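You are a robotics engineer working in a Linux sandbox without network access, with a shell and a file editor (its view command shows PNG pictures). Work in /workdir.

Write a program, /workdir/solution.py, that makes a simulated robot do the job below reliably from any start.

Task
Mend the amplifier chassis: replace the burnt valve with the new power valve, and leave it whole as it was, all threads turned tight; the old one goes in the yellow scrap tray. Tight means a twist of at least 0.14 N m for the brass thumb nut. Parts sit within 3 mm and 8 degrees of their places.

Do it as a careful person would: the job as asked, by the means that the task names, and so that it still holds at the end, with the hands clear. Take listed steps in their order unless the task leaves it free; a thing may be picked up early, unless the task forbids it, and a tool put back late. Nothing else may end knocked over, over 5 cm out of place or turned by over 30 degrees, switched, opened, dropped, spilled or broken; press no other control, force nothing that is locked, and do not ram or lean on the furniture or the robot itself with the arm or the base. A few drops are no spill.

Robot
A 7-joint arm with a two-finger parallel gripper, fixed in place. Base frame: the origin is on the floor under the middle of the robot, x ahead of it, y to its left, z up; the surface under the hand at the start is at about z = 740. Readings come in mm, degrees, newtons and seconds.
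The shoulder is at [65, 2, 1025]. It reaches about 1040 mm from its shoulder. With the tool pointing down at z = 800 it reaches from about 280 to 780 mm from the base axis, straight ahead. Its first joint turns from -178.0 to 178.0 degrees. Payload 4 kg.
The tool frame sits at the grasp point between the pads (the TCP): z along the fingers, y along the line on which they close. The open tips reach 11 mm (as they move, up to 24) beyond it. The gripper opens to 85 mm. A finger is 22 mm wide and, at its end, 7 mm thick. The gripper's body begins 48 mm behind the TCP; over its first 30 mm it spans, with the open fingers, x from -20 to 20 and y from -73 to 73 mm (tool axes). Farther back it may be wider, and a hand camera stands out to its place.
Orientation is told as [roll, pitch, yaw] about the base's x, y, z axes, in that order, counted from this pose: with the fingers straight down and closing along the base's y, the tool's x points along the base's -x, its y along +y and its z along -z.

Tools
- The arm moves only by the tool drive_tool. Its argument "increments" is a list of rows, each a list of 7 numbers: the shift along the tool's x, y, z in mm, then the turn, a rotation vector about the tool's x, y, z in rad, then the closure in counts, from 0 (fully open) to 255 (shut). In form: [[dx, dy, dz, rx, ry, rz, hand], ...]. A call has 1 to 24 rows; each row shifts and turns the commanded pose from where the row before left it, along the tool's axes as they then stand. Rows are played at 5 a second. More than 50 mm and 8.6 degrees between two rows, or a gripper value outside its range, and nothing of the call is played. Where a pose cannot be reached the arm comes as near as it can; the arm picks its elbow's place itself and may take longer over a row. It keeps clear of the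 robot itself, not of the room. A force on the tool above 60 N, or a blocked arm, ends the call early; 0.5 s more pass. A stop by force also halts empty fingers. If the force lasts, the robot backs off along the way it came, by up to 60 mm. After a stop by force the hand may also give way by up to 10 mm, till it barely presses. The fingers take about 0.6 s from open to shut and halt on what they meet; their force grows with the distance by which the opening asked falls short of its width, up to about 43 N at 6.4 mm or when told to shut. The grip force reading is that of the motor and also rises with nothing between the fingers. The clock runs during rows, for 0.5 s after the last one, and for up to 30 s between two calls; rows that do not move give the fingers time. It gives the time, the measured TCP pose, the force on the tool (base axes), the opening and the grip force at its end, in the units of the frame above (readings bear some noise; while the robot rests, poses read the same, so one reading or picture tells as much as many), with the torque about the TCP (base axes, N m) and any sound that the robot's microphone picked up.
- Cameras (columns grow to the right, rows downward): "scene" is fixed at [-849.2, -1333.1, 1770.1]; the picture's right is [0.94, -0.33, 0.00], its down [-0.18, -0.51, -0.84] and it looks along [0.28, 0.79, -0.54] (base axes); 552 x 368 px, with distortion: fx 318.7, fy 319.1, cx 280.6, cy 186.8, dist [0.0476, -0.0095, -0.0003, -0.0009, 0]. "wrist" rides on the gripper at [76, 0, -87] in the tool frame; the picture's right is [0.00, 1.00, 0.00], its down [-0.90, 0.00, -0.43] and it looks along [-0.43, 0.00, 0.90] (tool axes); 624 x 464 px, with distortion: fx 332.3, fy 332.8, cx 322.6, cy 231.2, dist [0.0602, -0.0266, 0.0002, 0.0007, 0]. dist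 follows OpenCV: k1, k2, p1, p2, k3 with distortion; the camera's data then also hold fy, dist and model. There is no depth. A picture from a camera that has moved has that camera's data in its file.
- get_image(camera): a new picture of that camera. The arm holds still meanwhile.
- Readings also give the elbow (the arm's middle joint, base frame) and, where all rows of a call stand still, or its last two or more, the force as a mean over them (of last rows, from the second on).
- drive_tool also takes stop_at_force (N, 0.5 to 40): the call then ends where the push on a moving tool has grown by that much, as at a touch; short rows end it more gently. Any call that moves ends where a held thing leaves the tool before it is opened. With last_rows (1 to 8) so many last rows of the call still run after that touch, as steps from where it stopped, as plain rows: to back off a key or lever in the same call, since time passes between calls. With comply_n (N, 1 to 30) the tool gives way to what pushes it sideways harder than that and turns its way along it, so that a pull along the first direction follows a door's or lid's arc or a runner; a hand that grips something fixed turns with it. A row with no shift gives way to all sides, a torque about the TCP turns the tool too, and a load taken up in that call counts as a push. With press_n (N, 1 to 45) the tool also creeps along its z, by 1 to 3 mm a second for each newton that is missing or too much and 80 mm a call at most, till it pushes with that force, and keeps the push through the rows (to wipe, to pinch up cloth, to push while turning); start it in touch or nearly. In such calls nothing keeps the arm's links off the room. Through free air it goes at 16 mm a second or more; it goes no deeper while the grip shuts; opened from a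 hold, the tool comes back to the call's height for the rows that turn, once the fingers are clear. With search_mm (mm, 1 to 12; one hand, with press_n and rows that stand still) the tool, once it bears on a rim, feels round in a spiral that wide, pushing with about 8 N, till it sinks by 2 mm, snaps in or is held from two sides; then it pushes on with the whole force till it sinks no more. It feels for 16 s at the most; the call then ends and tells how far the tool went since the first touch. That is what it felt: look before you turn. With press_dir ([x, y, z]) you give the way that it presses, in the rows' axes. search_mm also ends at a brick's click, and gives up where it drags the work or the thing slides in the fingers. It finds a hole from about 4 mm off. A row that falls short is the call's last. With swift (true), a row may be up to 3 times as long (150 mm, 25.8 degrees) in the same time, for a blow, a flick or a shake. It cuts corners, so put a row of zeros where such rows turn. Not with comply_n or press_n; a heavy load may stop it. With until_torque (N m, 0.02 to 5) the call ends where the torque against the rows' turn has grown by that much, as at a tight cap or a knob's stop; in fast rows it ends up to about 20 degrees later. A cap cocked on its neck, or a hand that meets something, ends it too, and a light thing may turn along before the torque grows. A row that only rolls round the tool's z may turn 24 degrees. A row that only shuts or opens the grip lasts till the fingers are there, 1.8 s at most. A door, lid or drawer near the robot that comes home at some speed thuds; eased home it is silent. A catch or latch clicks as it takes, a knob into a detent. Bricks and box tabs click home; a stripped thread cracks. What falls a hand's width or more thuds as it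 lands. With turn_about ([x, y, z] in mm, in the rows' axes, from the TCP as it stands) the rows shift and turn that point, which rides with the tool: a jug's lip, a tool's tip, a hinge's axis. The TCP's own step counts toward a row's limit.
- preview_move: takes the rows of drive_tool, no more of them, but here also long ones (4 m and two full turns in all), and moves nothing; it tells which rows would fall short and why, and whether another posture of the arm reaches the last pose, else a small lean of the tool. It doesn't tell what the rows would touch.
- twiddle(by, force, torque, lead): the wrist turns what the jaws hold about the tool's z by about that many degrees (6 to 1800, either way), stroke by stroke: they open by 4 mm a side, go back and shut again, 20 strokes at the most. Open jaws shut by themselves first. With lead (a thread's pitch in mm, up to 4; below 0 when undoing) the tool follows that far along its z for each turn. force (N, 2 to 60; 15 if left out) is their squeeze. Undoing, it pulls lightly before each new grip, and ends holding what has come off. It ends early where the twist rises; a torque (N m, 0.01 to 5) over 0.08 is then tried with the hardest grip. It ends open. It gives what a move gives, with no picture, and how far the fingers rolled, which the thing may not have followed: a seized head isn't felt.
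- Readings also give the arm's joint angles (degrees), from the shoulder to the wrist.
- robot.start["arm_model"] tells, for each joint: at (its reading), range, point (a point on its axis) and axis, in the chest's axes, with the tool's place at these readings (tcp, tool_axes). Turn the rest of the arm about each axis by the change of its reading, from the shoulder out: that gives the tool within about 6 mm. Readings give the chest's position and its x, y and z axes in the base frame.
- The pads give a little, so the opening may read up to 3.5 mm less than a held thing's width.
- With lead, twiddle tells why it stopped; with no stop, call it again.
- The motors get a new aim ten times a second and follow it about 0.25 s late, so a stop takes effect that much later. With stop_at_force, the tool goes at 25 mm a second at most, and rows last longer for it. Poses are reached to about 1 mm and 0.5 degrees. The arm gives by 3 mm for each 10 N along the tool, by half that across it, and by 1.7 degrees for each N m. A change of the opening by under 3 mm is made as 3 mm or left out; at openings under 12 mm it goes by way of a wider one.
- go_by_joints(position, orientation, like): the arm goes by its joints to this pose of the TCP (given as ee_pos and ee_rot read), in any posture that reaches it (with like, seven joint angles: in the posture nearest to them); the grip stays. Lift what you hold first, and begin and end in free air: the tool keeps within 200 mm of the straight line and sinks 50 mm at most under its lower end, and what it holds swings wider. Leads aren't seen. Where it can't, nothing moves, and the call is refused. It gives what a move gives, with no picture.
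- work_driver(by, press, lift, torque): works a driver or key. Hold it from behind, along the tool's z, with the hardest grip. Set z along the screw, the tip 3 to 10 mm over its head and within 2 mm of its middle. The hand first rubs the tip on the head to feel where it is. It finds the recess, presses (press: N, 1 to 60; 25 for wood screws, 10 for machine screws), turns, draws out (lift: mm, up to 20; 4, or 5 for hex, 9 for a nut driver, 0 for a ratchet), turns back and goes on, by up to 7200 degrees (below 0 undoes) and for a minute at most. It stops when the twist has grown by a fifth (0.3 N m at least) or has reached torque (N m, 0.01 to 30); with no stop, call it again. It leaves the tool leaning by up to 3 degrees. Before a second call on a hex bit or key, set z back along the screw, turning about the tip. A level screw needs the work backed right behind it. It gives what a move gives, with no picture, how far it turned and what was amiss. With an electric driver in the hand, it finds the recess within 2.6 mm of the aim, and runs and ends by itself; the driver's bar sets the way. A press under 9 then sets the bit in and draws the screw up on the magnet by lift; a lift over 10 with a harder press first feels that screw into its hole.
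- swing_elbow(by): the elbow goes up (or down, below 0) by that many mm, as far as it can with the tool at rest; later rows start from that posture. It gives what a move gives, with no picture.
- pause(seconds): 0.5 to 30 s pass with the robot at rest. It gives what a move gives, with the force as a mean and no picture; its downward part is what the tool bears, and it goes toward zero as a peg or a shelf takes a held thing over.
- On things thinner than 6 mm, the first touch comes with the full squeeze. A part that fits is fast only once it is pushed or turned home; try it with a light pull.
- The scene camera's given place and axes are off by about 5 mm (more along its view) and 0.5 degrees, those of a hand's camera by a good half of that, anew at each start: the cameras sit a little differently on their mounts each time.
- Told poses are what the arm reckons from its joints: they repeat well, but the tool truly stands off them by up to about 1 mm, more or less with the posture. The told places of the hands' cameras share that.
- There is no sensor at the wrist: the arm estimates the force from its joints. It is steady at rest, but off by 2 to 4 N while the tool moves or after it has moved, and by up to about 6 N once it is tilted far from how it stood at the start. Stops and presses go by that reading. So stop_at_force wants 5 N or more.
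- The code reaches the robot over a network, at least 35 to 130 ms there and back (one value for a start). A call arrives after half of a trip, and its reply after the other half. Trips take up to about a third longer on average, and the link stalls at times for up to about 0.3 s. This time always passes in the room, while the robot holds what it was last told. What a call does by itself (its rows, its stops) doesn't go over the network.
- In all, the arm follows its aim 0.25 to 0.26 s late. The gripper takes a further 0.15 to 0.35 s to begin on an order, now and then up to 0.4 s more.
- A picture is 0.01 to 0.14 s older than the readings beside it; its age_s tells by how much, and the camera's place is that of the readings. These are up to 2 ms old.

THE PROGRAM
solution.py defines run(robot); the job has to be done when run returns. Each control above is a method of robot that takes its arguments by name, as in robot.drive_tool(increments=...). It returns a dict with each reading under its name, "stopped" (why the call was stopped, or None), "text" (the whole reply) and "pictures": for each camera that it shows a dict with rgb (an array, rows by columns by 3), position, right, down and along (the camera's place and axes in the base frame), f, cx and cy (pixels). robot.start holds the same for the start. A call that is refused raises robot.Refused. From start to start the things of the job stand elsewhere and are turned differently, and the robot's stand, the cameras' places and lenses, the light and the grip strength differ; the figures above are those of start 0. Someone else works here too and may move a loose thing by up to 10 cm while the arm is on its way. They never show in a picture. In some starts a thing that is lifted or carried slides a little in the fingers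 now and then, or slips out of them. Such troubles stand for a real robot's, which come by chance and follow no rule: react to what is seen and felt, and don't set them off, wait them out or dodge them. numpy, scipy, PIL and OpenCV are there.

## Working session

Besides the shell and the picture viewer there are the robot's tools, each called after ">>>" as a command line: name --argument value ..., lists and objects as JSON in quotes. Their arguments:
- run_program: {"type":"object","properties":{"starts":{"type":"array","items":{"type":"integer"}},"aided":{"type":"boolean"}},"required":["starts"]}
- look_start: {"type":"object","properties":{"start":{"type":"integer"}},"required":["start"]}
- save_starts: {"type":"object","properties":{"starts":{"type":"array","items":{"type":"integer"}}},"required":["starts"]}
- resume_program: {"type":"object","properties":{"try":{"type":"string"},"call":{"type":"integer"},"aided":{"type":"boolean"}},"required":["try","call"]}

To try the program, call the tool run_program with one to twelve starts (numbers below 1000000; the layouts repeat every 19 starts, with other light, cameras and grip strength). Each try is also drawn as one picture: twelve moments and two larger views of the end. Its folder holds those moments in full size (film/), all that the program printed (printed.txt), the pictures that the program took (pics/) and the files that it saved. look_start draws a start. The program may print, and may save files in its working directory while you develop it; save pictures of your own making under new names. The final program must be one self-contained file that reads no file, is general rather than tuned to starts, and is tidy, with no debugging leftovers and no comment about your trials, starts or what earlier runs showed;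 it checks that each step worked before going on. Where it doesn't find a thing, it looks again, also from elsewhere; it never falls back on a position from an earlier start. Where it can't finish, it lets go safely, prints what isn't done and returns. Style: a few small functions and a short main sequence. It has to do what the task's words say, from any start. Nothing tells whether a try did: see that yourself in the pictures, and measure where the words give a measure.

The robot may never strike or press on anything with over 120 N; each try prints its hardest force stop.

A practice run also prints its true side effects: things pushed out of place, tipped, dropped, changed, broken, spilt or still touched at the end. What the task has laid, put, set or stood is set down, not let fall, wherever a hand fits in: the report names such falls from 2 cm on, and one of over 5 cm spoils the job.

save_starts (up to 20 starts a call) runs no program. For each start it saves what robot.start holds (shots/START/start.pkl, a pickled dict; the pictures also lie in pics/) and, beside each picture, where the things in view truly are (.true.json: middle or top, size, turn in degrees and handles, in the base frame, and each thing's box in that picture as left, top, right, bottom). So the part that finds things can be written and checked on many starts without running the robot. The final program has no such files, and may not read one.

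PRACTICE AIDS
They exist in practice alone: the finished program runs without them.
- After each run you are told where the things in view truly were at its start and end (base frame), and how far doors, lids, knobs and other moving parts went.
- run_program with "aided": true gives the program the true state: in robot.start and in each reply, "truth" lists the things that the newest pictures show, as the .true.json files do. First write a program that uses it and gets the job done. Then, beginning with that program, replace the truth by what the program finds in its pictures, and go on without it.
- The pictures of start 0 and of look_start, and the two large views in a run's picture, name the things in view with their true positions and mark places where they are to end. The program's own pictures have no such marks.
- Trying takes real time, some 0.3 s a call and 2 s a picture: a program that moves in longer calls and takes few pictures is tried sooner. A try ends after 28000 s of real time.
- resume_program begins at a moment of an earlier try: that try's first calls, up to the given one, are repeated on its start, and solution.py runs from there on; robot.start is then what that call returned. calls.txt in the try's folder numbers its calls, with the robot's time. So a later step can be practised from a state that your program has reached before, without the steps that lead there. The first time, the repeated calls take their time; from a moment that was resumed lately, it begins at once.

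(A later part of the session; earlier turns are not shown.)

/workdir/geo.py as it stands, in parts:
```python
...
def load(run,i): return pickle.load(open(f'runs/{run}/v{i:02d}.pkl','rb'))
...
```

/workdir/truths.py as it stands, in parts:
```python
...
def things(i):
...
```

View /workdir/pics/a.png

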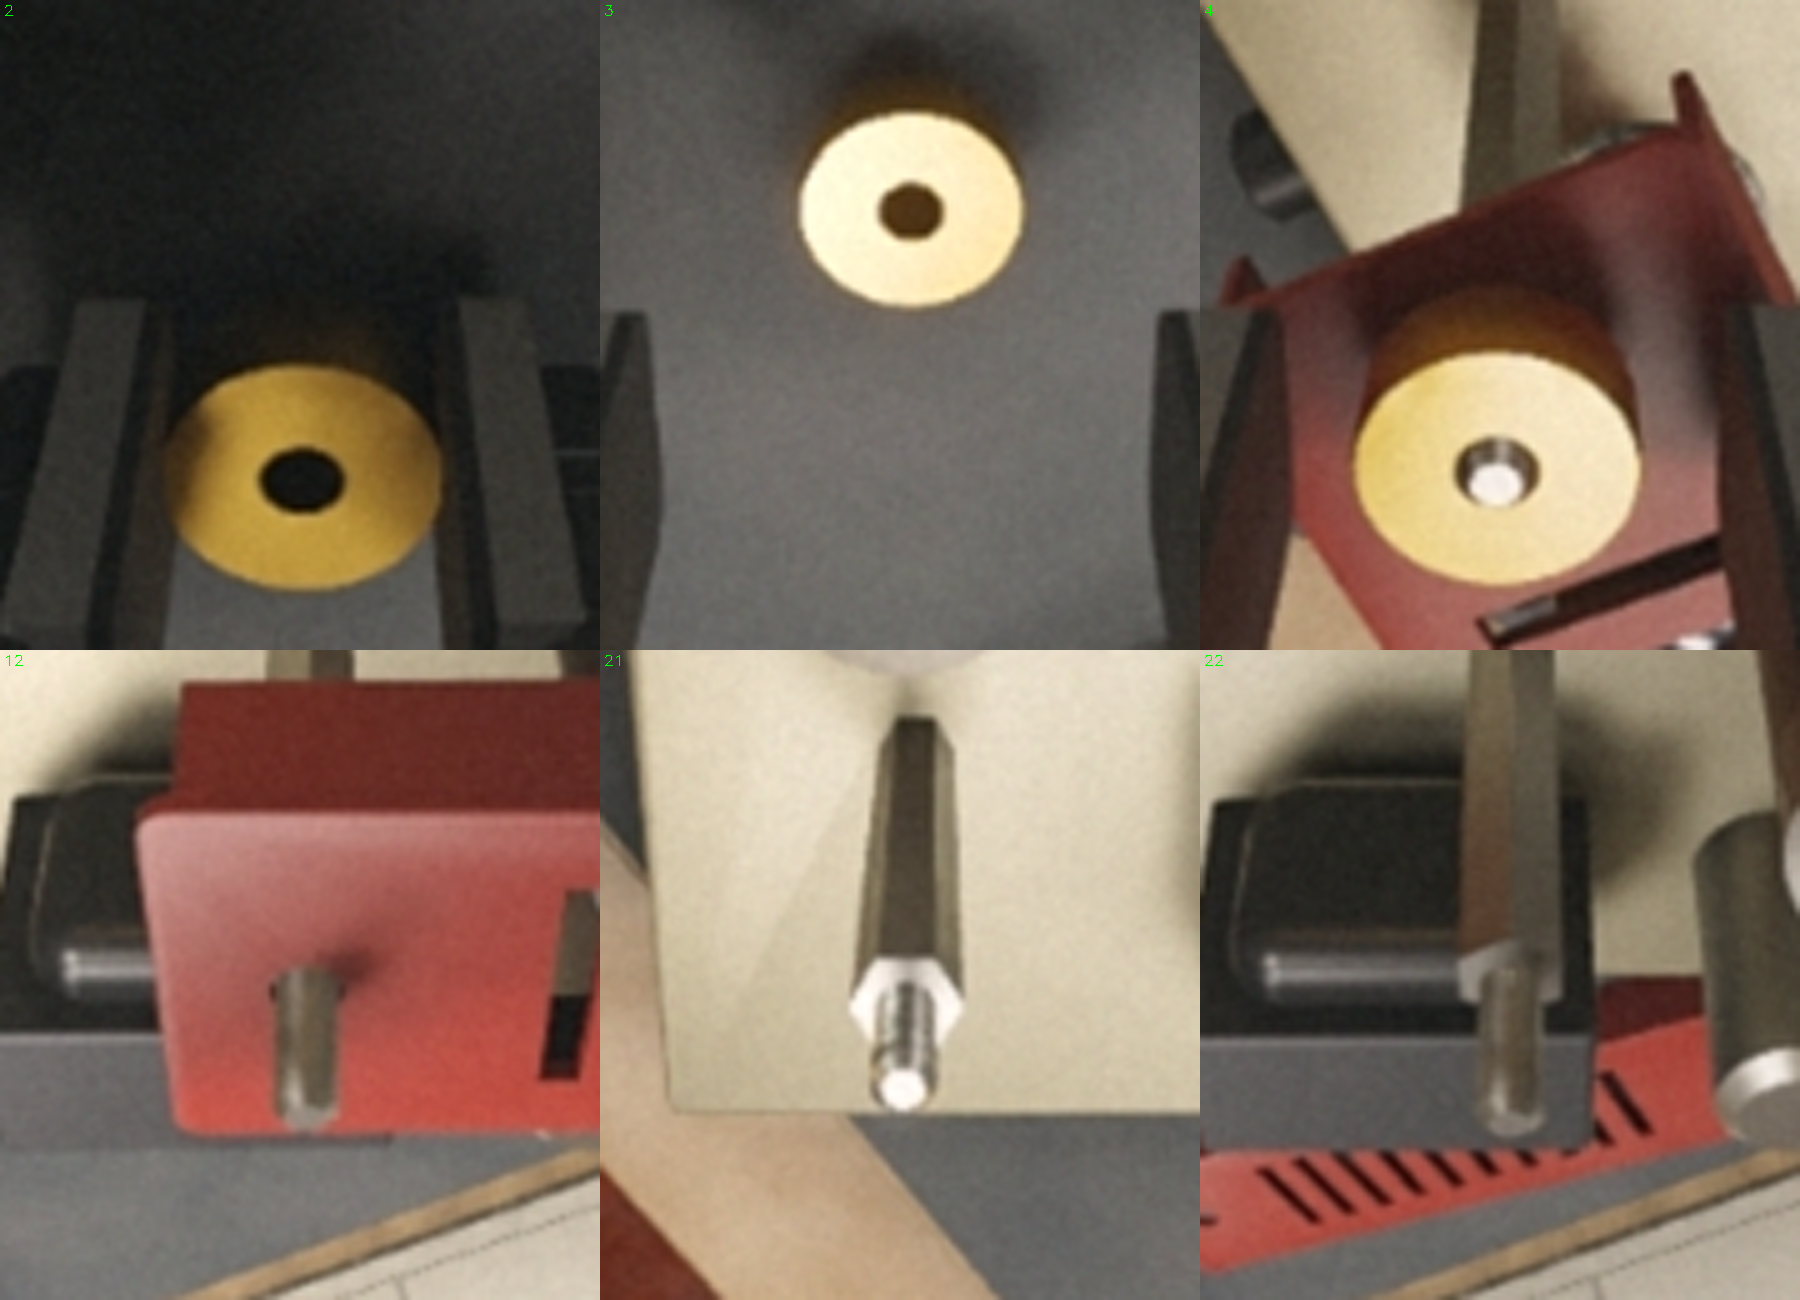

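```bash
mkdir -p /workdir/src; cd /workdir; cat > src/10_base.py <<'E'
"""Replace the burnt valve of the amplifier chassis and close it up again.

Lengths are in mm and angles in degrees. A pose is a 4 x 4 matrix in the base frame.
"""
from dataclasses import dataclass
from functools import lru_cache
from itertools import product

import cv2
import numpy as np
from scipy.optimize import least_squares
from scipy.spatial.transform import Rotation


class Failed(Exception):
    """A step that could not be done."""


# ---------------------------------------------------------------- geometry

def shift(x=0.0, y=0.0, z=0.0):
    pose = np.eye(4)
    pose[:3, 3] = x, y, z
    return pose


def turn(axis, degrees):
    i, j = {"x": (1, 2), "y": (2, 0), "z": (0, 1)}[axis]
    c, s = np.cos(np.radians(degrees)), np.sin(np.radians(degrees))
    pose = np.eye(4)
    pose[i, i], pose[i, j], pose[j, i], pose[j, j] = c, -s, s, c
    return pose


def flat(x, y, yaw=0.0, z=0.0):
    return shift(x, y, z) @ turn("z", yaw)


def twist(six):
    """The pose of a shift and a rotation vector."""
    pose = shift(*six[:3])
    pose[:3, :3] = Rotation.from_rotvec(six[3:], degrees=True).as_matrix()
    return pose


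inv = np.linalg.inv
norm = np.linalg.norm


def place(pose, points):
    return np.asarray(points, float) @ pose[:3, :3].T + pose[:3, 3]


def wrap(degrees):
    return (degrees + 180) % 360 - 180


def bearing(vector):
    return np.degrees(np.arctan2(vector[1], vector[0]))


def gap(a, b):
    """Distance and angle between two poses."""
    step = inv(a) @ b
    return norm(step[:3, 3]), np.degrees(Rotation.from_matrix(step[:3, :3]).magnitude())


def between(a, b, part):
    step = inv(a) @ b
    return a @ twist(part * np.r_[step[:3, 3], Rotation.from_matrix(step[:3, :3]).as_rotvec(degrees=True)])


def circle(x, y, z, radius, count=36):
    angle = np.linspace(0, 2 * np.pi, count + 1)
    return np.c_[x + radius * np.cos(angle), y + radius * np.sin(angle), np.full(count + 1, z)]


def line(a, b, count=12):
    return np.linspace(a, b, count + 1)


def rectangle(x, y, z, length, width, count=12):
    """The four sides of a rectangle without their corners."""
    a, b, c, d = length / 2, width / 2, length / 2 - 4, width / 2 - 4
    return ([line((x - c, y + s, z), (x + c, y + s, z), count) for s in (-b, b)]
            + [line((x + s, y - d, z), (x + s, y + d, z), count) for s in (-a, a)])
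E
cat > src/30_view.py <<'E'


# ---------------------------------------------------------------- pictures

class View:
    """A picture of the hand camera, with the camera's pose corrected by its mounting error."""

    def __init__(self, picture, mount, tool, opening):
        self.rgb = cv2.GaussianBlur(picture["rgb"].astype(np.float32), (0, 0), 0.7)
        self.told = shift(*picture["position"])
        self.told[:3, :3] = Rotation.from_matrix(
            np.c_[picture["right"], picture["down"], picture["along"]]).as_matrix()
        self.focal = np.array([picture["f"], picture.get("fy", picture["f"])])
        self.centre = np.array([picture["cx"], picture["cy"]])
        self.lens = picture.get("dist", np.zeros(5))
        self.tool, self.camera = tool, self.told @ twist(mount)
        self.blank_fingers(opening)

    def blank_fingers(self, opening):
        hidden = np.zeros(self.rgb.shape[:2], np.uint8)
        for low, high in finger_boxes(opening):
            corners = self.pixels(place(self.tool, list(product(*zip(low, high)))))
            cv2.fillConvexPoly(hidden, cv2.convexHull(np.int32(np.round(corners))), 1)
        self.rgb[cv2.dilate(hidden, np.ones((5, 5))) > 0] = np.nan

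    def pixels(self, points, camera=None):
        local = place(inv(self.camera if camera is None else camera), points)
        xy = np.clip(local[..., :2] / np.maximum(local[..., 2:], 1.0), -1.6, 1.6)
        x, y = xy[..., 0], xy[..., 1]
        k1, k2, p1, p2, k3 = self.lens
        r2 = x * x + y * y
        bent = xy * (1 + r2 * (k1 + r2 * (k2 + r2 * k3)))[..., None]
        bent += np.stack([2 * p1 * x * y + p2 * (r2 + 2 * x * x), p1 * (r2 + 2 * y * y) + 2 * p2 * x * y], -1)
        return bent * self.focal + self.centre

    def at_pixels(self, pixels):
        """The colours at a 2-D array of pixels; NaN outside the picture and on the fingers."""
        return cv2.remap(self.rgb, np.float32(pixels), None, cv2.INTER_LINEAR,
                         borderMode=cv2.BORDER_CONSTANT, borderValue=(np.nan,) * 3)

    def colours(self, points):
        return self.at_pixels(self.pixels(points))


def nearest_edges(view, curves, reach):
    """For each piece of the curves: the strongest edge within reach pixels, its normal and its strength."""
    a = view.pixels(np.vstack([curve[:-1] for curve in curves]))
    b = view.pixels(np.vstack([curve[1:] for curve in curves]))
    normal = (b - a)[:, ::-1] * (1, -1) / (norm(b - a, axis=1, keepdims=True) + 1e-9)
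    steps = np.arange(-reach - 0.75, reach + 0.76, 0.25)
    profile = np.mean([view.at_pixels((a + (b - a) * part)[:, None] + steps[:, None] * normal[:, None])
                       for part in (0.2, 0.5, 0.8)], axis=0)
    profile = np.sqrt(profile + 4)
    slope = np.nan_to_num(norm(profile[:, 4:] - profile[:, :-4], axis=2))
    peak = (slope[:, 1:-1] >= slope[:, :-2]) & (slope[:, 1:-1] > slope[:, 2:])
    steps, slope = steps[3:-3], slope[:, 1:-1] * peak
    best = np.argmax(slope * np.exp(-0.5 * (steps / reach) ** 2), axis=1)
    seen = np.isfinite(profile).all(axis=(1, 2))
    return (a + b) / 2 + steps[best, None] * normal, normal, np.where(seen, slope[np.arange(len(best)), best], np.nan)


def middles(curves):
    return np.vstack([(curve[:-1] + curve[1:]) / 2 for curve in curves])


def fit_edges(views, outline, start, leeway, reaches=(5, 3, 2, 1.5)):
    """Adjust the numbers of outline(numbers, view) to the edges seen; also gives the share of it that is matched."""
    numbers = np.array(start, float)
    for reach in reaches:
        edges = [nearest_edges(view, outline(numbers, view), reach) for view in views]

        def misses(trial):
            across = [np.sum((view.pixels(middles(outline(trial, view))) - spot) * normal, axis=1)
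                      * np.sqrt(np.clip(np.nan_to_num(strength) / 0.8, 0, 1))
                      for view, (spot, normal, strength) in zip(views, edges)]
            return np.concatenate(across + [(trial - start) / leeway])

        numbers = least_squares(misses, numbers, loss="cauchy", f_scale=reach / 3, max_nfev=8).x
    strength = np.concatenate([nearest_edges(view, outline(numbers, view), 1)[2] for view in views])
    return numbers, np.sum(strength > 0.25) / max(np.isfinite(strength).sum(), 0.4 * len(strength))
E
cat > src/20_hand.py <<'E'


# ---------------------------------------------------------------- the robot's shape and reach

DOWN = turn("y", 180)
SHOULDER = np.array([60.0, 0.0, 1025.0])
UPPER_ARM, FOREARM, HAND = 420.7, 314.4, 309.5
JOINT_LOW = np.array([-175, -126, -175, 2, -175, -117, -175])
JOINT_HIGH = np.array([175, 126, 175, 145, 175, 117, 175])
CAMERA = shift(76, 0, -87) @ turn("y", -25.5)
OPEN = 85.3


def fingertip(opening):
    """How far the fingers reach beyond the TCP."""
    return np.sqrt(57.15 ** 2 - (opening / 2 - 5.2) ** 2) - 32.5


def finger_boxes(opening):
    """Pad, finger and links of both sides as (low, high) corners in the tool frame."""
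    y, z = opening / 2, fingertip(opening)
    right = [((-11, y, z - 38), (11, y + 7.5, z)),
             ((-9, y + 6, z - 38), (9, y + 14, z - 14)),
             ((-14, y + 3, z - 52), (14, y + 24, z - 36)),
             ((-20, y + 3, z - 66), (20, y + 36, z - 46))]
    return right + [((a[0], -b[1], a[2]), (b[0], -a[1], b[2])) for a, b in right]
E
cat > dev.py <<'E'
import pickle,glob
exec(''.join(open(f).read() for f in sorted(glob.glob('/workdir/src/[0-9]*.py'))))
np.set_printoptions(precision=2,suppress=True,linewidth=160)
def tool_of(p,r):
    T=shift(*p); T[:3,:3]=Rotation.from_euler('xyz',r,degrees=True).as_matrix(); return T@DOWN
def old(run,i,mount=np.zeros(6),w=85.3):
    p,r,pic,tr=pickle.load(open(f'/workdir/runs/{run}/v{i:02d}.pkl','rb'))
    v=View(pic,mount,tool_of(p,r),w); v.raw=pic['rgb']; return v
def draw(v,curves,sc=3,crop=None,col=(0,255,0),raw=True,pad=25,size=None):
    px=[v.pixels(c) for c in curves]
    im=np.uint8(v.raw if raw else np.nan_to_num(v.rgb,nan=255))[...,::-1]
    if crop is None:
        a=np.vstack(px); crop=(*np.maximum(a.min(0)-pad,0).astype(int),*np.minimum(a.max(0)+pad,(624,464)).astype(int))
    x0,y0,x1,y1=crop
    if x1<=x0 or y1<=y0: x0,y0,x1,y1=0,0,624,464
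    if size: sc=size/max(x1-x0,y1-y0)
    im=cv2.resize(im[y0:y1,x0:x1],None,fx=sc,fy=sc,interpolation=cv2.INTER_CUBIC)
    for p in px:
        for q in ((p-(x0,y0)+.5)*sc-.5): cv2.circle(im,(int(q[0]*8),int(q[1]*8)),8,col,-1,cv2.LINE_AA,3)
    return im
def sheet(ims,cols,out='/workdir/pics/a.png'):
    h=max(i.shape[0] for i in ims);w=max(i.shape[1] for i in ims)
    W=np.zeros((h*((len(ims)+cols-1)//cols),w*cols,3),np.uint8)
    for k,i in enumerate(ims): W[k//cols*h:k//cols*h+i.shape[0],k%cols*w:k%cols*w+i.shape[1]]=i
    cv2.imwrite(out,W)
E
cat > t1.py <<'E'
from dev import *
nuts=np.array([[368,-137.3],[447.5,-22.5]])
views=[old('003_start0',i) for i in (1,4,5,6,7,8)]+[old('004_start0',i,w=w) for i,w in ((0,85),(4,35),(5,35))]
obs=[]
m0=np.array([3,0,0,0,0,0.])
for v in views:
    v.camera=v.told@twist(m0)
    for k,n in enumerate(nuts):
        x,q=fit_edges([v],lambda x,v:[circle(x[0],x[1],906,11)],n,10,(8,5,3,2,1.5))
        print(k,x,round(q,2))
        if q>.8: obs.append((v,k,v.pixels([[*x,906]])[0]))
def res(x):
    return np.concatenate([v.pixels([[*x[6+2*k:8+2*k],906]],v.told@twist(x[:6]))[0]-p for v,k,p in obs]+[x[:3]/3*.5,x[3:6]/.3*.5])
r=least_squares(res,np.r_[m0,nuts.ravel()]);print(r.x,norm(r.x[6:8]-r.x[8:]),r.fun)
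np.save('m0.npy',r.x)
E
python3 t1.py
```

```text
0 [ 373.5  -142.03] 0.97
1 [452.7  -25.03] 0.86
0 [ 374.37 -141.27] 0.86
1 [447.5 -22.5] 0.0
0 [ 372.13 -140.2 ] 1.0
1 [451.44 -24.21] 0.92
0 [ 368.12 -141.33] 1.0
1 [447.44 -26.29] 1.0
0 [ 367.78 -142.03] 1.0
1 [447.5 -22.5] 0.0
0 [ 367.51 -140.75] 1.0
1 [447.03 -25.62] 1.0
0 [ 365.9  -140.65] 1.0
1 [447.5 -22.5] 0.0
0 [ 366.11 -140.91] 1.0
1 [447.5 -22.5] 0.0
0 [ 366.37 -140.83] 1.0
1 [447.5 -22.5] 0.0
[   2.35   -4.21   -2.18   -0.16    0.14    0.22  368.26 -137.38  448.11  -22.18] 140.17245509385626 [ 0.08 -0.17  0.36  0.07 -0.25  0.16 -0.    0.1  -0.17  0.16 -0.2  -0.22 -0.14 -0.35 -0.07 -0.94  0.11  0.29 -0.01  0.42  0.03 -0.09  0.2   0.03  0.14  0.51
  0.39 -0.7  -0.36 -0.27  0.24  0.36]
```

```bash
cd /workdir; cat > t2.py <<'E'
from dev import *
m=np.load('m0.npy'); a,b=m[6:8],m[8:10]; C=flat(*(a+b)/2,bearing(a-b))
vs=[old('003_start0',i,m[:6]) for i in (1,2,3,5,6,8)]+[old('007_start0',i,m[:6]) for i in (7,9)]+[old('005_start0',23,m[:6])]
P=lambda cs:[place(C,c) for c in cs]
def plate(x,v): return P(rectangle(0,x[0],x[1],x[2],x[3],24))
x,q=fit_edges(vs,plate,[28,803,190,135],30,(12,8,5,3,2));print('plate',x,q)
ims=[draw(vs[i],plate(x,0),size=600) for i in (1,4,7)]
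sheet(ims,3)
# hand triangulation
def tri(pairs,x0):
    r=least_squares(lambda X:np.concatenate([v.pixels(place(C,[X]))[0]-p for v,p in pairs]),x0);return r.x,np.abs(r.fun).max()
print('cap big',tri([(vs[4],(399,256)),(vs[5],(424,171))],[0,50,870]))
print('cap small',tri([(vs[4],(374,290)),(vs[5],(398,209))],[0,50,870]))
print('sock',[least_squares(lambda X:vs[7].pixels(place(C,[[28,0,X[0]]]))[0]-(320,234),[810]).x])
for n,pa,pb in (('trA1',(484,175),(508,85)),('trA2',(455,232),(470,141)),('trB1',(369,318),(394,236)),('trB2',(349,352),(371,276))):
    print(n,tri([(vs[4],pa),(vs[5],pb)],[0,50,870]))
E
python3 t2.py
```

```text
plate [ 29.26 807.15 185.82 140.41] 0.3621495327102804
cap big (array([-15.22,  71.55, 860.47]), np.float64(0.4194178072484078))
cap small (array([ 29.68,  71.14, 855.37]), np.float64(0.6990859668866847))
sock [array([810.01])]
trA1 (array([-107.04,   97.77,  854.9 ]), np.float64(0.1391928477064539))
trA2 (array([-56.18,  97.39, 862.93]), np.float64(4.82788596420454))
trB1 (array([ 54.34,  77.79, 865.97]), np.float64(0.31766277898458384))
trB2 (array([114.51,  86.67, 851.3 ]), np.float64(1.1364682744496122))
```

View /workdir/pics/a.png

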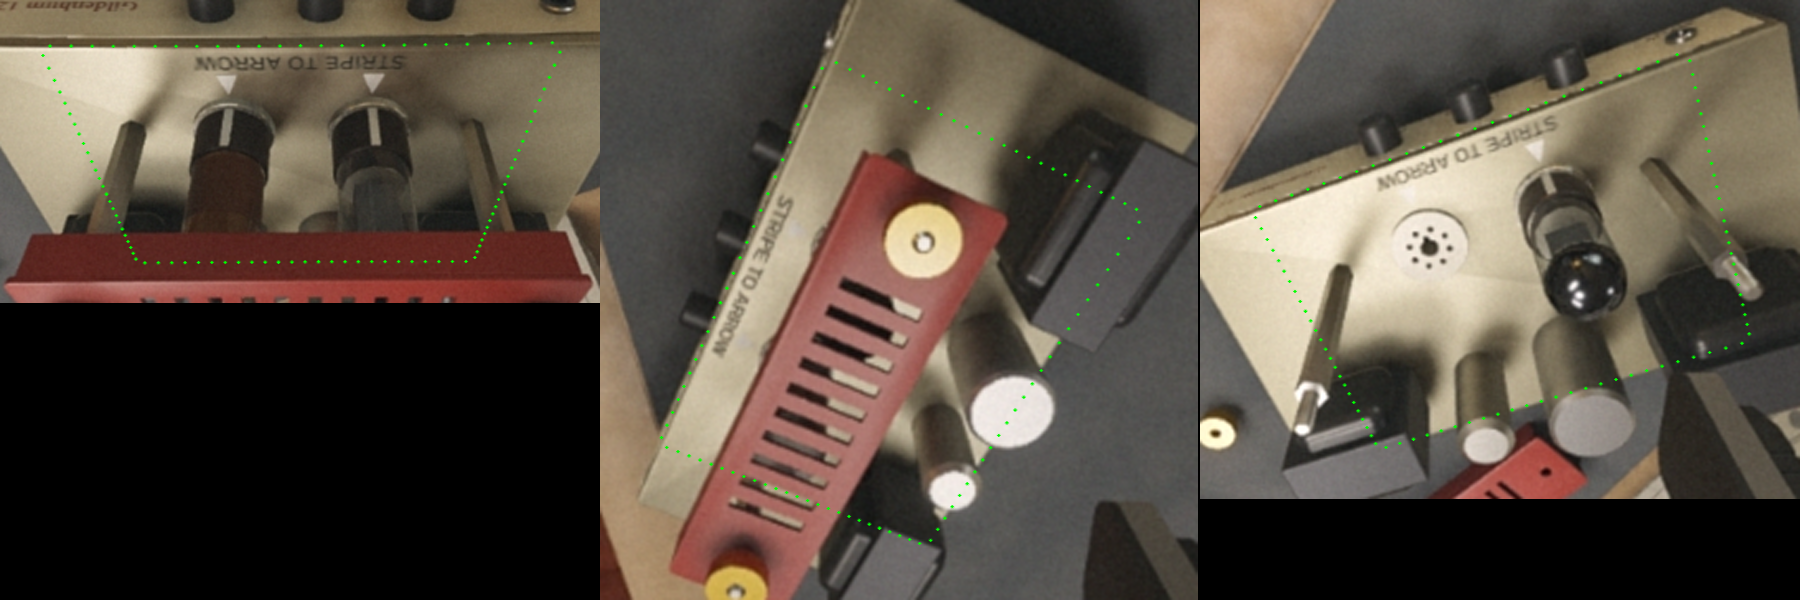

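```bash
cd /workdir; cat > t2.py <<'E'
from dev import *
m=np.load('m0.npy'); a,b=m[6:8],m[8:10]; C=flat(*(a+b)/2,bearing(a-b))
vs=[old('003_start0',i,m[:6]) for i in (1,2,3,5,6,8)]+[old('007_start0',i,m[:6]) for i in (7,9)]+[old('005_start0',23,m[:6])]+[old('007_start0',8,m[:6])]
P=lambda cs,T=C:[place(T,c) for c in cs]
ims=[]
def go(name,views,f,x0,show,re=(6,4,3,2,1.5),lee=30):
    x,q=fit_edges(views,f,x0,lee,re);print(name,x,round(q,2)); ims.extend(draw(views[i],f(x,views[i]),size=400) for i in show); return x
go('plate',vs,lambda x,v:P(rectangle(0,x[0],x[1],x[2],x[3],24)),[29,806,260,140],(4,7))
go('cap1',vs[4:],lambda x,v:P([circle(*x)]),[-15,71,860,15],(0,))
go('cap2',vs[4:],lambda x,v:P([circle(*x)]),[30,71,855,10],(0,))
go('sock',[vs[6],vs[7],vs[9]],lambda x,v:P([circle(x[0],x[1],810,x[2])]),[28,0,17],(2,))
go('sockhole',[vs[6],vs[7],vs[9]],lambda x,v:P([circle(x[0],x[1],810,x[2],16)]),[28,0,4],(2,),(2,1.5))
go('guard',vs[:6],lambda x,v:P(rectangle(0,x[0],x[1],x[2],x[3],24)),[0,893,168,46],(4,))
g=[old('005_start0',i,m[:6],46) for i in (15,16)]
go('ghole',[old('005_start0',13,m[:6]),g[0]],lambda x,v:P([circle(x[0],x[1],893,x[2],16)]),[-70,0,3.3],(1,),(2,1.5))
B=flat(450,-210,-90)
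bv=[old('007_start0',i,m[:6],w) for i,w in ((10,50),(11,50),(13,28),(14,28))]+[old('003_start0',i,m[:6]) for i in (9,10)]
go('block',bv,lambda x,v:P(rectangle(x[0],x[1],x[2],x[3],x[3]),B),[205,60,767,46],(2,))
go('hole',bv[2:4],lambda x,v:P([circle(x[0],x[1],767,x[2])],B),[205,60,10],(0,1))
lv=[old('003_start0',0,m[:6]),old('007_start0',14,m[:6],28)]
def tri(pairs,x0):
    r=least_squares(lambda X:np.concatenate([v.pixels(place(B,[X]))[0]-p for v,p in pairs]),x0);return r.x,np.abs(r.fun).max()
v=lv[0]
for n,p,z in (('bl',(474,67),742),('br',(158,148),742),('tl',(539,337),1005)):
    print(n,least_squares(lambda X:v.pixels(place(B,[[*X,z]]))[0]-p,[0,200]).x)
sheet(ims,4)
E
python3 t2.py; grep -A8 -h leaflet runs/00*/pics/*.json | head -3; python3 -c "
import pickle
for i in range(15):
    for t in pickle.load(open(f'runs/007_start0/v{i:02d}.pkl','rb'))[3]:
        if 'leaf' in t['name']: print(t); raise SystemExit"
```

```text
plate [ 30.82 804.84 259.8  140.14] 0.73
cap1 [-13.92  71.92 862.63  15.42] 0.85
cap2 [ 29.9   71.53 857.04   9.43] 0.92
sock [28.38  0.32 16.48] 0.69
sockhole [28.55  0.39  3.8 ] 0.94
guard [ -0.48 893.32 167.86  46.72] 0.85
ghole [-69.65   0.13   3.36] 0.75
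block [202.83  58.42 766.05  46.75] 0.59
hole [205.63  60.78  10.64] 0.92
bl [-197.57  170.64]
br [227.29 174.13]
tl [-198.43  319.71]
{'name': 'amplifier leaflet', 'centre': [714.0, -222.0, 873.0], 'size': [420.0, 193.0, 265.0], 'yaw': -90.0, 'tilt': 0, 'foot_top_z': [740.0, 1005.0]}
```

View /workdir/pics/a.png

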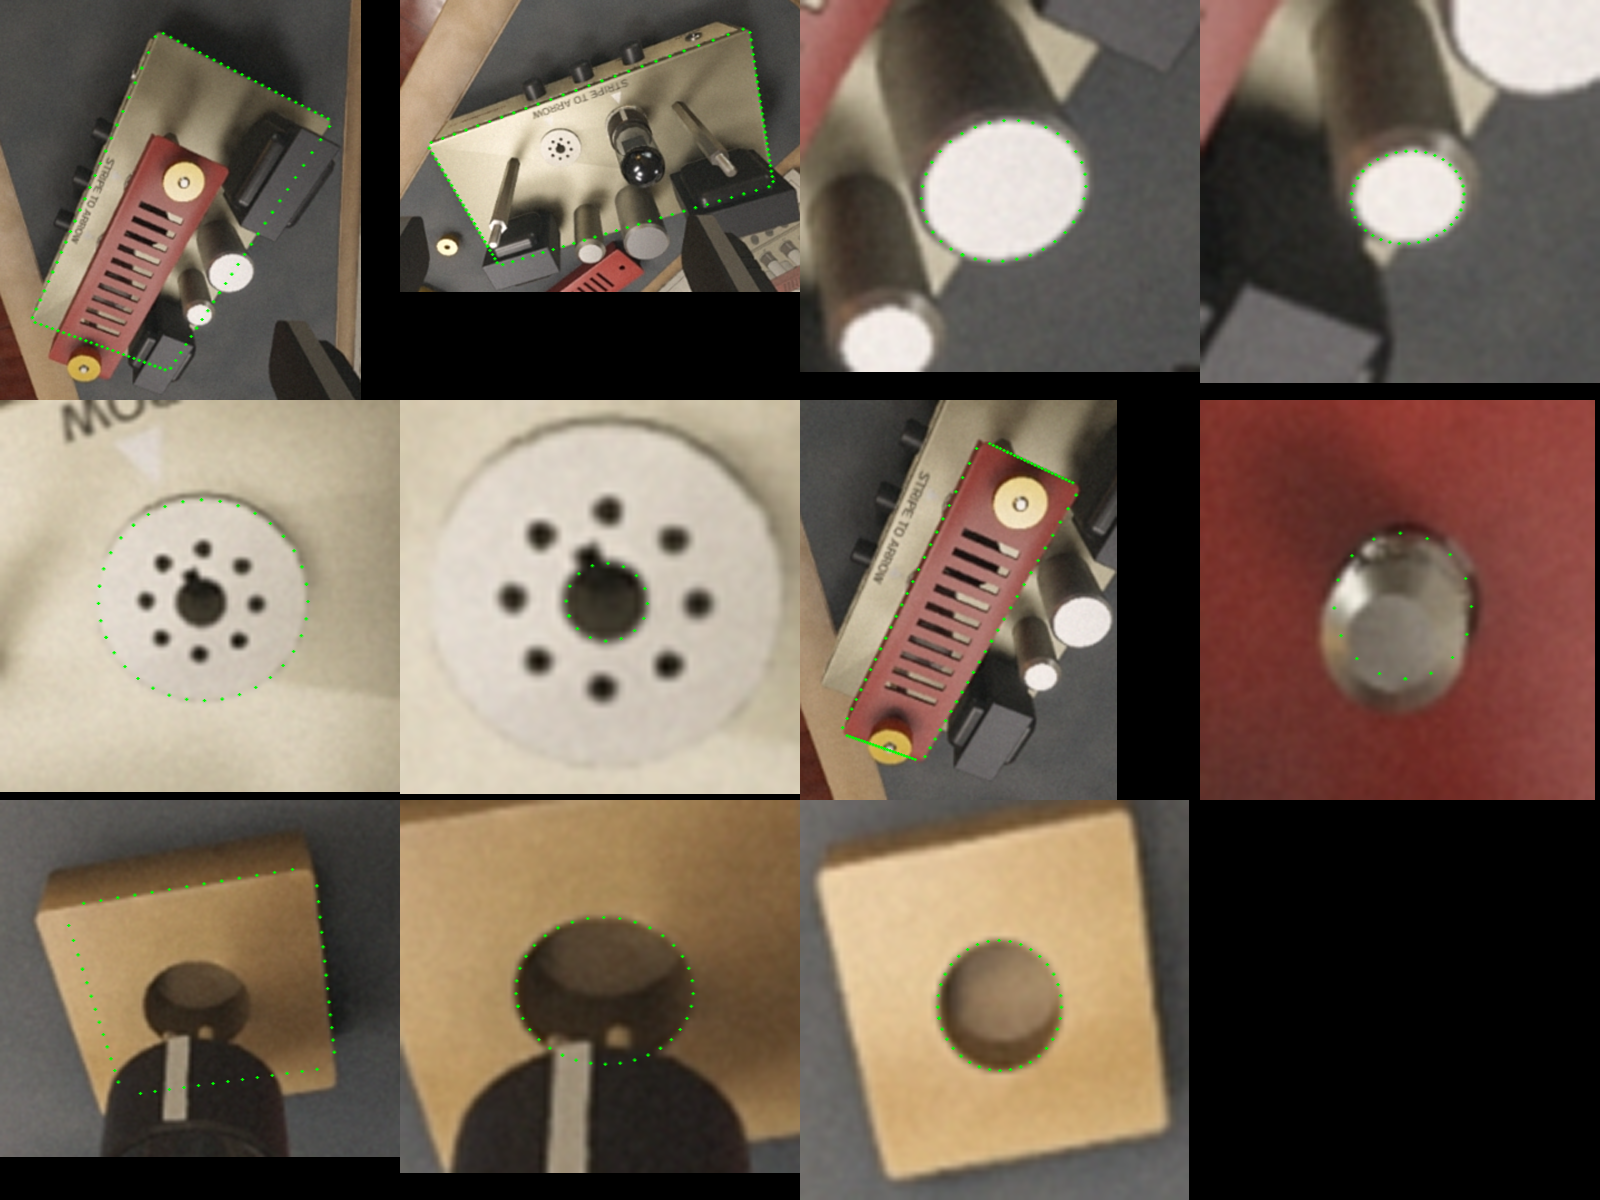

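```bash
cd /workdir; cat > t3.py <<'E'
from dev import *
m=np.load('m0.npy'); a,b=m[6:8],m[8:10]; C=flat(*(a+b)/2,bearing(a-b))
def sil(T,v,rb,hb,rg,hc,hd):
    eye=place(inv(T),v.camera[:3,3]); az=bearing(eye); d=norm(eye[:2])
    F=T@turn('z',az); out=[]
    for r,z0,z1 in ((rb,1,hb-1),(rg,hb+4,hc)):
        x=r*r/d; y=np.sqrt(r*r-x*x)
        out+=[line((x,s*y,z0),(x,s*y,z1),8) for s in (-1,1)]
    t=np.radians(np.linspace(-75,75,13))
    out+=[np.c_[rb*np.cos(t),rb*np.sin(t),0*t+z] for z in (0,hb)]
    e=np.array([d,0,(eye[2]-hc)*rg/hd]); u=e/norm(e); w=np.array([-u[2],0,u[0]]); k=rg/norm(e)
    t=np.radians(np.linspace(-85,85,15))[:,None]
    arc=rg*(k*u+np.sqrt(1-k*k)*(np.cos(t)*w+np.sin(t)*np.array([0,1,0])))
    out.append(arc*[1,1,hd/rg]+[0,0,hc])
    return [place(F,c) for c in out]
vs=[old('003_start0',i,m[:6]) for i in (10,11)]+[old('007_start0',i,m[:6],w) for i,w in ((10,50),(11,50),(12,28))]
f=lambda x,v: sil(flat(x[0],x[1],0,767),v,*x[2:])
x,q=fit_edges(vs,f,[510.7,-415.5,15.5,21,14,63,13],10,(4,3,2,1.5));print(x,q)
ims=[draw(v,f(x,v),size=560) for v in vs]
B=flat(450,-210,-90)
bv=[old('007_start0',i,m[:6],w) for i,w in ((10,50),(11,50),(13,28),(14,28))]+[old('003_start0',i,m[:6]) for i in (9,10)]
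print(fit_edges(bv,lambda x,v:[place(B,c) for c in rectangle(x[0],x[1],x[2],x[3],x[3])],[205.6,60.7,767,52],10))
v=old('007_start0',6,m[:6],45); ims.append(draw(v,[np.zeros((2,3))],crop=(250,220,390,420),size=560))
sheet(ims,6)
E
python3 t3.py
```

```text
[ 511.04 -415.58   15.29   20.37   13.86   63.81   11.97] 0.8636363636363636
(array([205.68,  61.26, 766.1 ,  52.48]), np.float64(0.8819444444444444))
```

View /workdir/pics/a.png

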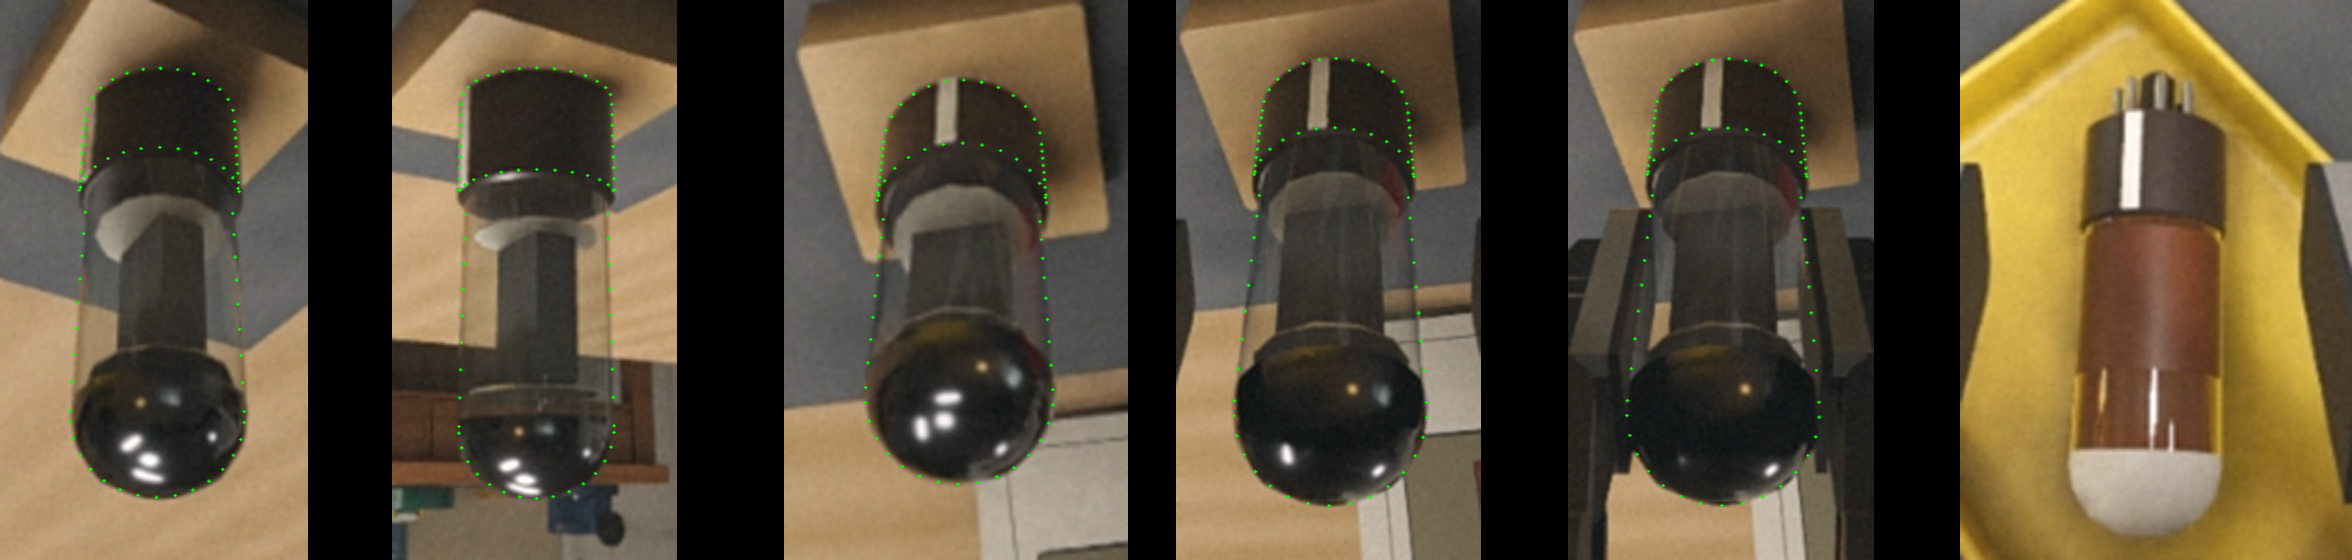

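>>> save_starts --starts '[19,20,21,22,23,24,25,26,27,28,29,30,31,32,33,34,35,36,37]'

```text
shots/19: start.pkl, pics/000_scene.true.json, pics/000_wrist.true.json
shots/20: start.pkl, pics/000_scene.true.json, pics/000_wrist.true.json
shots/21: start.pkl, pics/000_scene.true.json, pics/000_wrist.true.json
shots/22: start.pkl, pics/000_scene.true.json, pics/000_wrist.true.json
shots/23: start.pkl, pics/000_scene.true.json, pics/000_wrist.true.json
shots/24: start.pkl, pics/000_scene.true.json, pics/000_wrist.true.json
shots/25: start.pkl, pics/000_scene.true.json, pics/000_wrist.true.json
shots/26: start.pkl, pics/000_scene.true.json, pics/000_wrist.true.json
shots/27: start.pkl, pics/000_scene.true.json, pics/000_wrist.true.json
shots/28: start.pkl, pics/000_scene.true.json, pics/000_wrist.true.json
shots/29: start.pkl, pics/000_scene.true.json, pics/000_wrist.true.json
shots/30: start.pkl, pics/000_scene.true.json, pics/000_wrist.true.json
shots/31: start.pkl, pics/000_scene.true.json, pics/000_wrist.true.json
shots/32: start.pkl, pics/000_scene.true.json, pics/000_wrist.true.json
shots/33: start.pkl, pics/000_scene.true.json, pics/000_wrist.true.json
shots/34: start.pkl, pics/000_scene.true.json, pics/000_wrist.true.json
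shots/35: start.pkl, pics/000_scene.true.json, pics/000_wrist.true.json
shots/36: start.pkl, pics/000_scene.true.json, pics/000_wrist.true.json
shots/37: start.pkl, pics/000_scene.true.json, pics/000_wrist.true.json
```

```bash
cd /workdir
cat >> dev.py <<'E'
from truths import things
def shot(i):
    s=pickle.load(open(f'/workdir/shots/{i}/start.pkl','rb')); pic=s['pictures']['wrist']
    v=View(pic,np.zeros(6),tool_of(s['ee_pos'],s['ee_rot']),s['gripper_width']); v.raw=pic['rgb']; return v
def true_board(i):
    tr,y=things(i%19)['yellow scrap tray inside'][0]
    return flat(*tr[:2],y)@shift(-222,75)
E
cat > t4.py <<'E'
from dev import *
for i in range(38):
    t=things(i); t0=things(i%19)
    d=[n for n in t if n in t0 and n in('spare','amplifier chassis','yellow scrap tray inside') and (norm(t[n][0][0]-t0[n][0][0])>1 or t[n][0][1]!=t0[n][0][1])]
    v=shot(i); B=true_board(i); g,y=t['red valve guard'][0]; C=flat(*g[:2],y)
    def col(T,p):
        c=v.colours(place(T,p)[None])[0]; c=c[np.isfinite(c[:,0])]
        if not len(c): return '      -       '
        c=np.median(c,0); return '%3d %.2f %.2f '%(c[1],c[1]/c[0],c[2]/c[1])
    print(i,'mat',col(B,[(280,0,750),(280,40,750),(-290,-130,750),(-290,130,750),(150,0,750)]),'wood',col(B,[(330,0,740),(330,-100,740),(0,-175,740),(-330,-100,740)]),'tray',col(B,[(222,-75,754)]),
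      'guard',col(C,[(52,0,893),(-52,0,893),(0,20,893),(0,-20,893)]),'plate',col(C,[(100,-25,805),(-100,-25,805),(120,0,805),(-120,0,805)]),'nut',col(C,[(70,7,906),(-70,7,906)]),d or '')
E
python3 t4.py
```

```text
0 mat  88 0.98 0.97  wood 138 0.82 0.77  tray 209 0.89 0.60  guard  65 0.46 0.89  plate 154 0.93 0.85  nut 165 0.92 0.88  
1 mat 133 0.99 0.99  wood 208 0.91 0.84  tray 249 0.98 0.85  guard  76 0.50 0.89  plate 254 1.00 0.98  nut 141 0.74 0.49  
2 mat  91 1.02 0.97  wood 133 0.83 0.71  tray       -        guard 114 0.62 0.90  plate 170 0.98 0.90  nut 106 0.61 0.77  
3 mat 128 0.98 0.98  wood 160 0.84 0.74  tray       -        guard  83 0.47 0.87  plate 178 0.96 0.87  nut 111 0.67 0.51  
4 mat 129 0.95 0.92  wood 178 0.84 0.72  tray 220 0.89 0.51  guard  79 0.42 0.75  plate 148 0.93 0.79  nut  80 0.71 0.49  
5 mat  89 0.91 0.93  wood 160 0.79 0.72  tray 216 0.87 0.56  guard  57 0.39 0.85  plate 131 0.86 0.75  nut  90 0.74 0.60  
6 mat 104 0.97 0.94  wood 160 0.95 0.80  tray 220 0.92 0.48  guard  68 0.48 0.89  plate 168 0.94 0.82  nut  94 0.75 0.51  
7 mat 105 0.90 0.93  wood 154 0.82 0.73  tray 202 0.91 0.68  guard  70 0.43 0.84  plate  76 0.84 0.73  nut  77 0.70 0.51  
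8 mat 106 0.95 0.95  wood 158 0.83 0.75  tray 203 0.91 0.59  guard       -        plate 133 0.91 0.79  nut       -        
9 mat 133 1.01 1.01  wood 197 0.91 0.79  tray 243 0.98 0.75  guard  90 0.49 0.92  plate 193 0.98 0.88  nut 174 0.91 0.73  
10 mat  90 0.88 0.91  wood 149 0.77 0.72  tray 203 0.85 0.55  guard  67 0.40 0.83  plate 138 0.79 0.77  nut  97 0.68 0.40  
11 mat 129 0.91 0.88  wood 196 0.84 0.77  tray 249 0.98 0.81  guard  82 0.45 0.76  plate 186 0.89 0.78  nut 143 0.72 0.82  
12 mat 105 0.96 0.96  wood 156 0.84 0.77  tray 220 0.92 0.71  guard  69 0.42 0.86  plate 156 0.95 0.85  nut 111 0.76 0.45  
13 mat 119 0.90 0.90  wood 163 0.81 0.70  tray 225 0.91 0.60  guard  71 0.42 0.84  plate 116 0.88 0.77  nut 145 0.81 0.61  
14 mat 100 0.94 0.90  wood 184 0.86 0.74  tray 223 0.92 0.67  guard  81 0.51 0.80  plate 140 0.92 0.79  nut 116 0.73 0.51  
15 mat  73 0.98 0.96  wood 114 0.83 0.73  tray 147 0.87 0.35  guard  48 0.52 0.84  plate  72 0.92 0.82  nut  41 0.96 0.97  
16 mat 139 0.95 0.84  wood 172 0.82 0.72  tray       -        guard       -        plate 138 0.91 0.81  nut       -        
17 mat 102 0.99 0.97  wood 159 0.87 0.77  tray 205 0.94 0.70  guard  53 0.42 0.87  plate 159 0.95 0.83  nut  83 0.73 0.47  
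18 mat 106 0.97 0.93  wood 151 0.80 0.67  tray       -        guard  81 0.44 0.79  plate 146 0.92 0.79  nut 102 0.68 0.44  
19 mat  87 0.94 0.95  wood 135 0.77 0.69  tray       -        guard  90 0.51 0.85  plate 155 0.86 0.84  nut 179 0.89 0.76  
20 mat 206 1.02 0.94  wood 146 0.80 0.83  tray 254 1.00 0.95  guard 110 0.51 0.85  plate 201 0.99 0.91  nut 174 0.91 0.67  
21 mat 102 0.95 0.92  wood 168 0.81 0.70  tray 227 0.89 0.48  guard  76 0.44 0.77  plate 142 0.75 0.80  nut  90 0.76 0.46  
22 mat 101 1.05 1.01  wood 150 0.89 0.76  tray       -        guard       -        plate 153 1.00 0.86  nut       -        
23 mat 110 1.00 0.96  wood 164 0.85 0.72  tray       -        guard  82 0.47 0.90  plate 156 0.95 0.84  nut 115 0.78 0.52  
24 mat 116 0.99 0.96  wood 147 0.84 0.74  tray 213 0.94 0.74  guard  82 0.52 0.87  plate 121 0.91 0.77  nut  84 0.90 0.78  
25 mat  90 1.04 1.02  wood  88 1.05 1.03  tray 204 0.95 0.66  guard  44 0.43 0.90  plate 179 0.98 0.90  nut  66 0.74 0.47  
26 mat 116 0.91 0.89  wood 158 0.80 0.70  tray 212 0.89 0.66  guard  99 0.52 0.84  plate  79 0.83 0.73  nut 147 0.85 0.75  
27 mat  98 0.92 0.94  wood 158 0.82 0.76  tray 213 0.91 0.70  guard  86 0.52 0.69  plate 164 0.86 0.81  nut 117 0.72 0.46  
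28 mat 103 0.99 1.01  wood 163 0.88 0.83  tray 217 0.96 0.80  guard  78 0.55 0.90  plate 132 0.86 0.85  nut  78 0.55 0.87  
29 mat 111 1.05 1.04  wood 186 0.94 0.87  tray 226 0.99 0.81  guard  79 0.51 0.95  plate 175 1.00 0.88  nut 106 0.86 0.56  
30 mat  85 0.89 0.90  wood 148 0.77 0.70  tray 204 0.85 0.60  guard  61 0.41 0.81  plate 151 0.86 0.76  nut 105 0.76 0.63  
31 mat 140 1.07 1.01  wood 191 0.98 0.88  tray 244 1.05 0.94  guard 104 0.60 0.91  plate 222 1.06 0.95  nut 127 0.95 0.79  
32 mat  95 1.00 0.96  wood 142 0.84 0.72  tray       -        guard  89 0.52 0.90  plate 129 0.93 0.79  nut 133 0.81 0.44  
33 mat 103 0.93 0.93  wood 177 0.84 0.79  tray 232 0.91 0.68  guard  87 0.48 0.86  plate 174 0.92 0.86  nut 146 0.76 0.47  
34 mat 116 1.04 1.04  wood 182 0.89 0.81  tray 217 0.92 0.48  guard  80 0.48 0.95  plate 114 0.96 0.81  nut       -        
35 mat  94 0.98 0.96  wood 170 0.83 0.71  tray       -        guard  84 0.41 0.82  plate 174 0.92 0.78  nut  98 0.73 0.51  
36 mat 113 0.96 0.98  wood 182 0.87 0.81  tray 237 0.93 0.73  guard  72 0.42 0.87  plate 165 0.93 0.84  nut 101 0.69 0.47  
37 mat  91 0.95 0.97  wood 152 0.84 0.77  tray       -        guard  75 0.44 0.87  plate 126 0.90 0.81  nut  86 0.66 0.48  
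```

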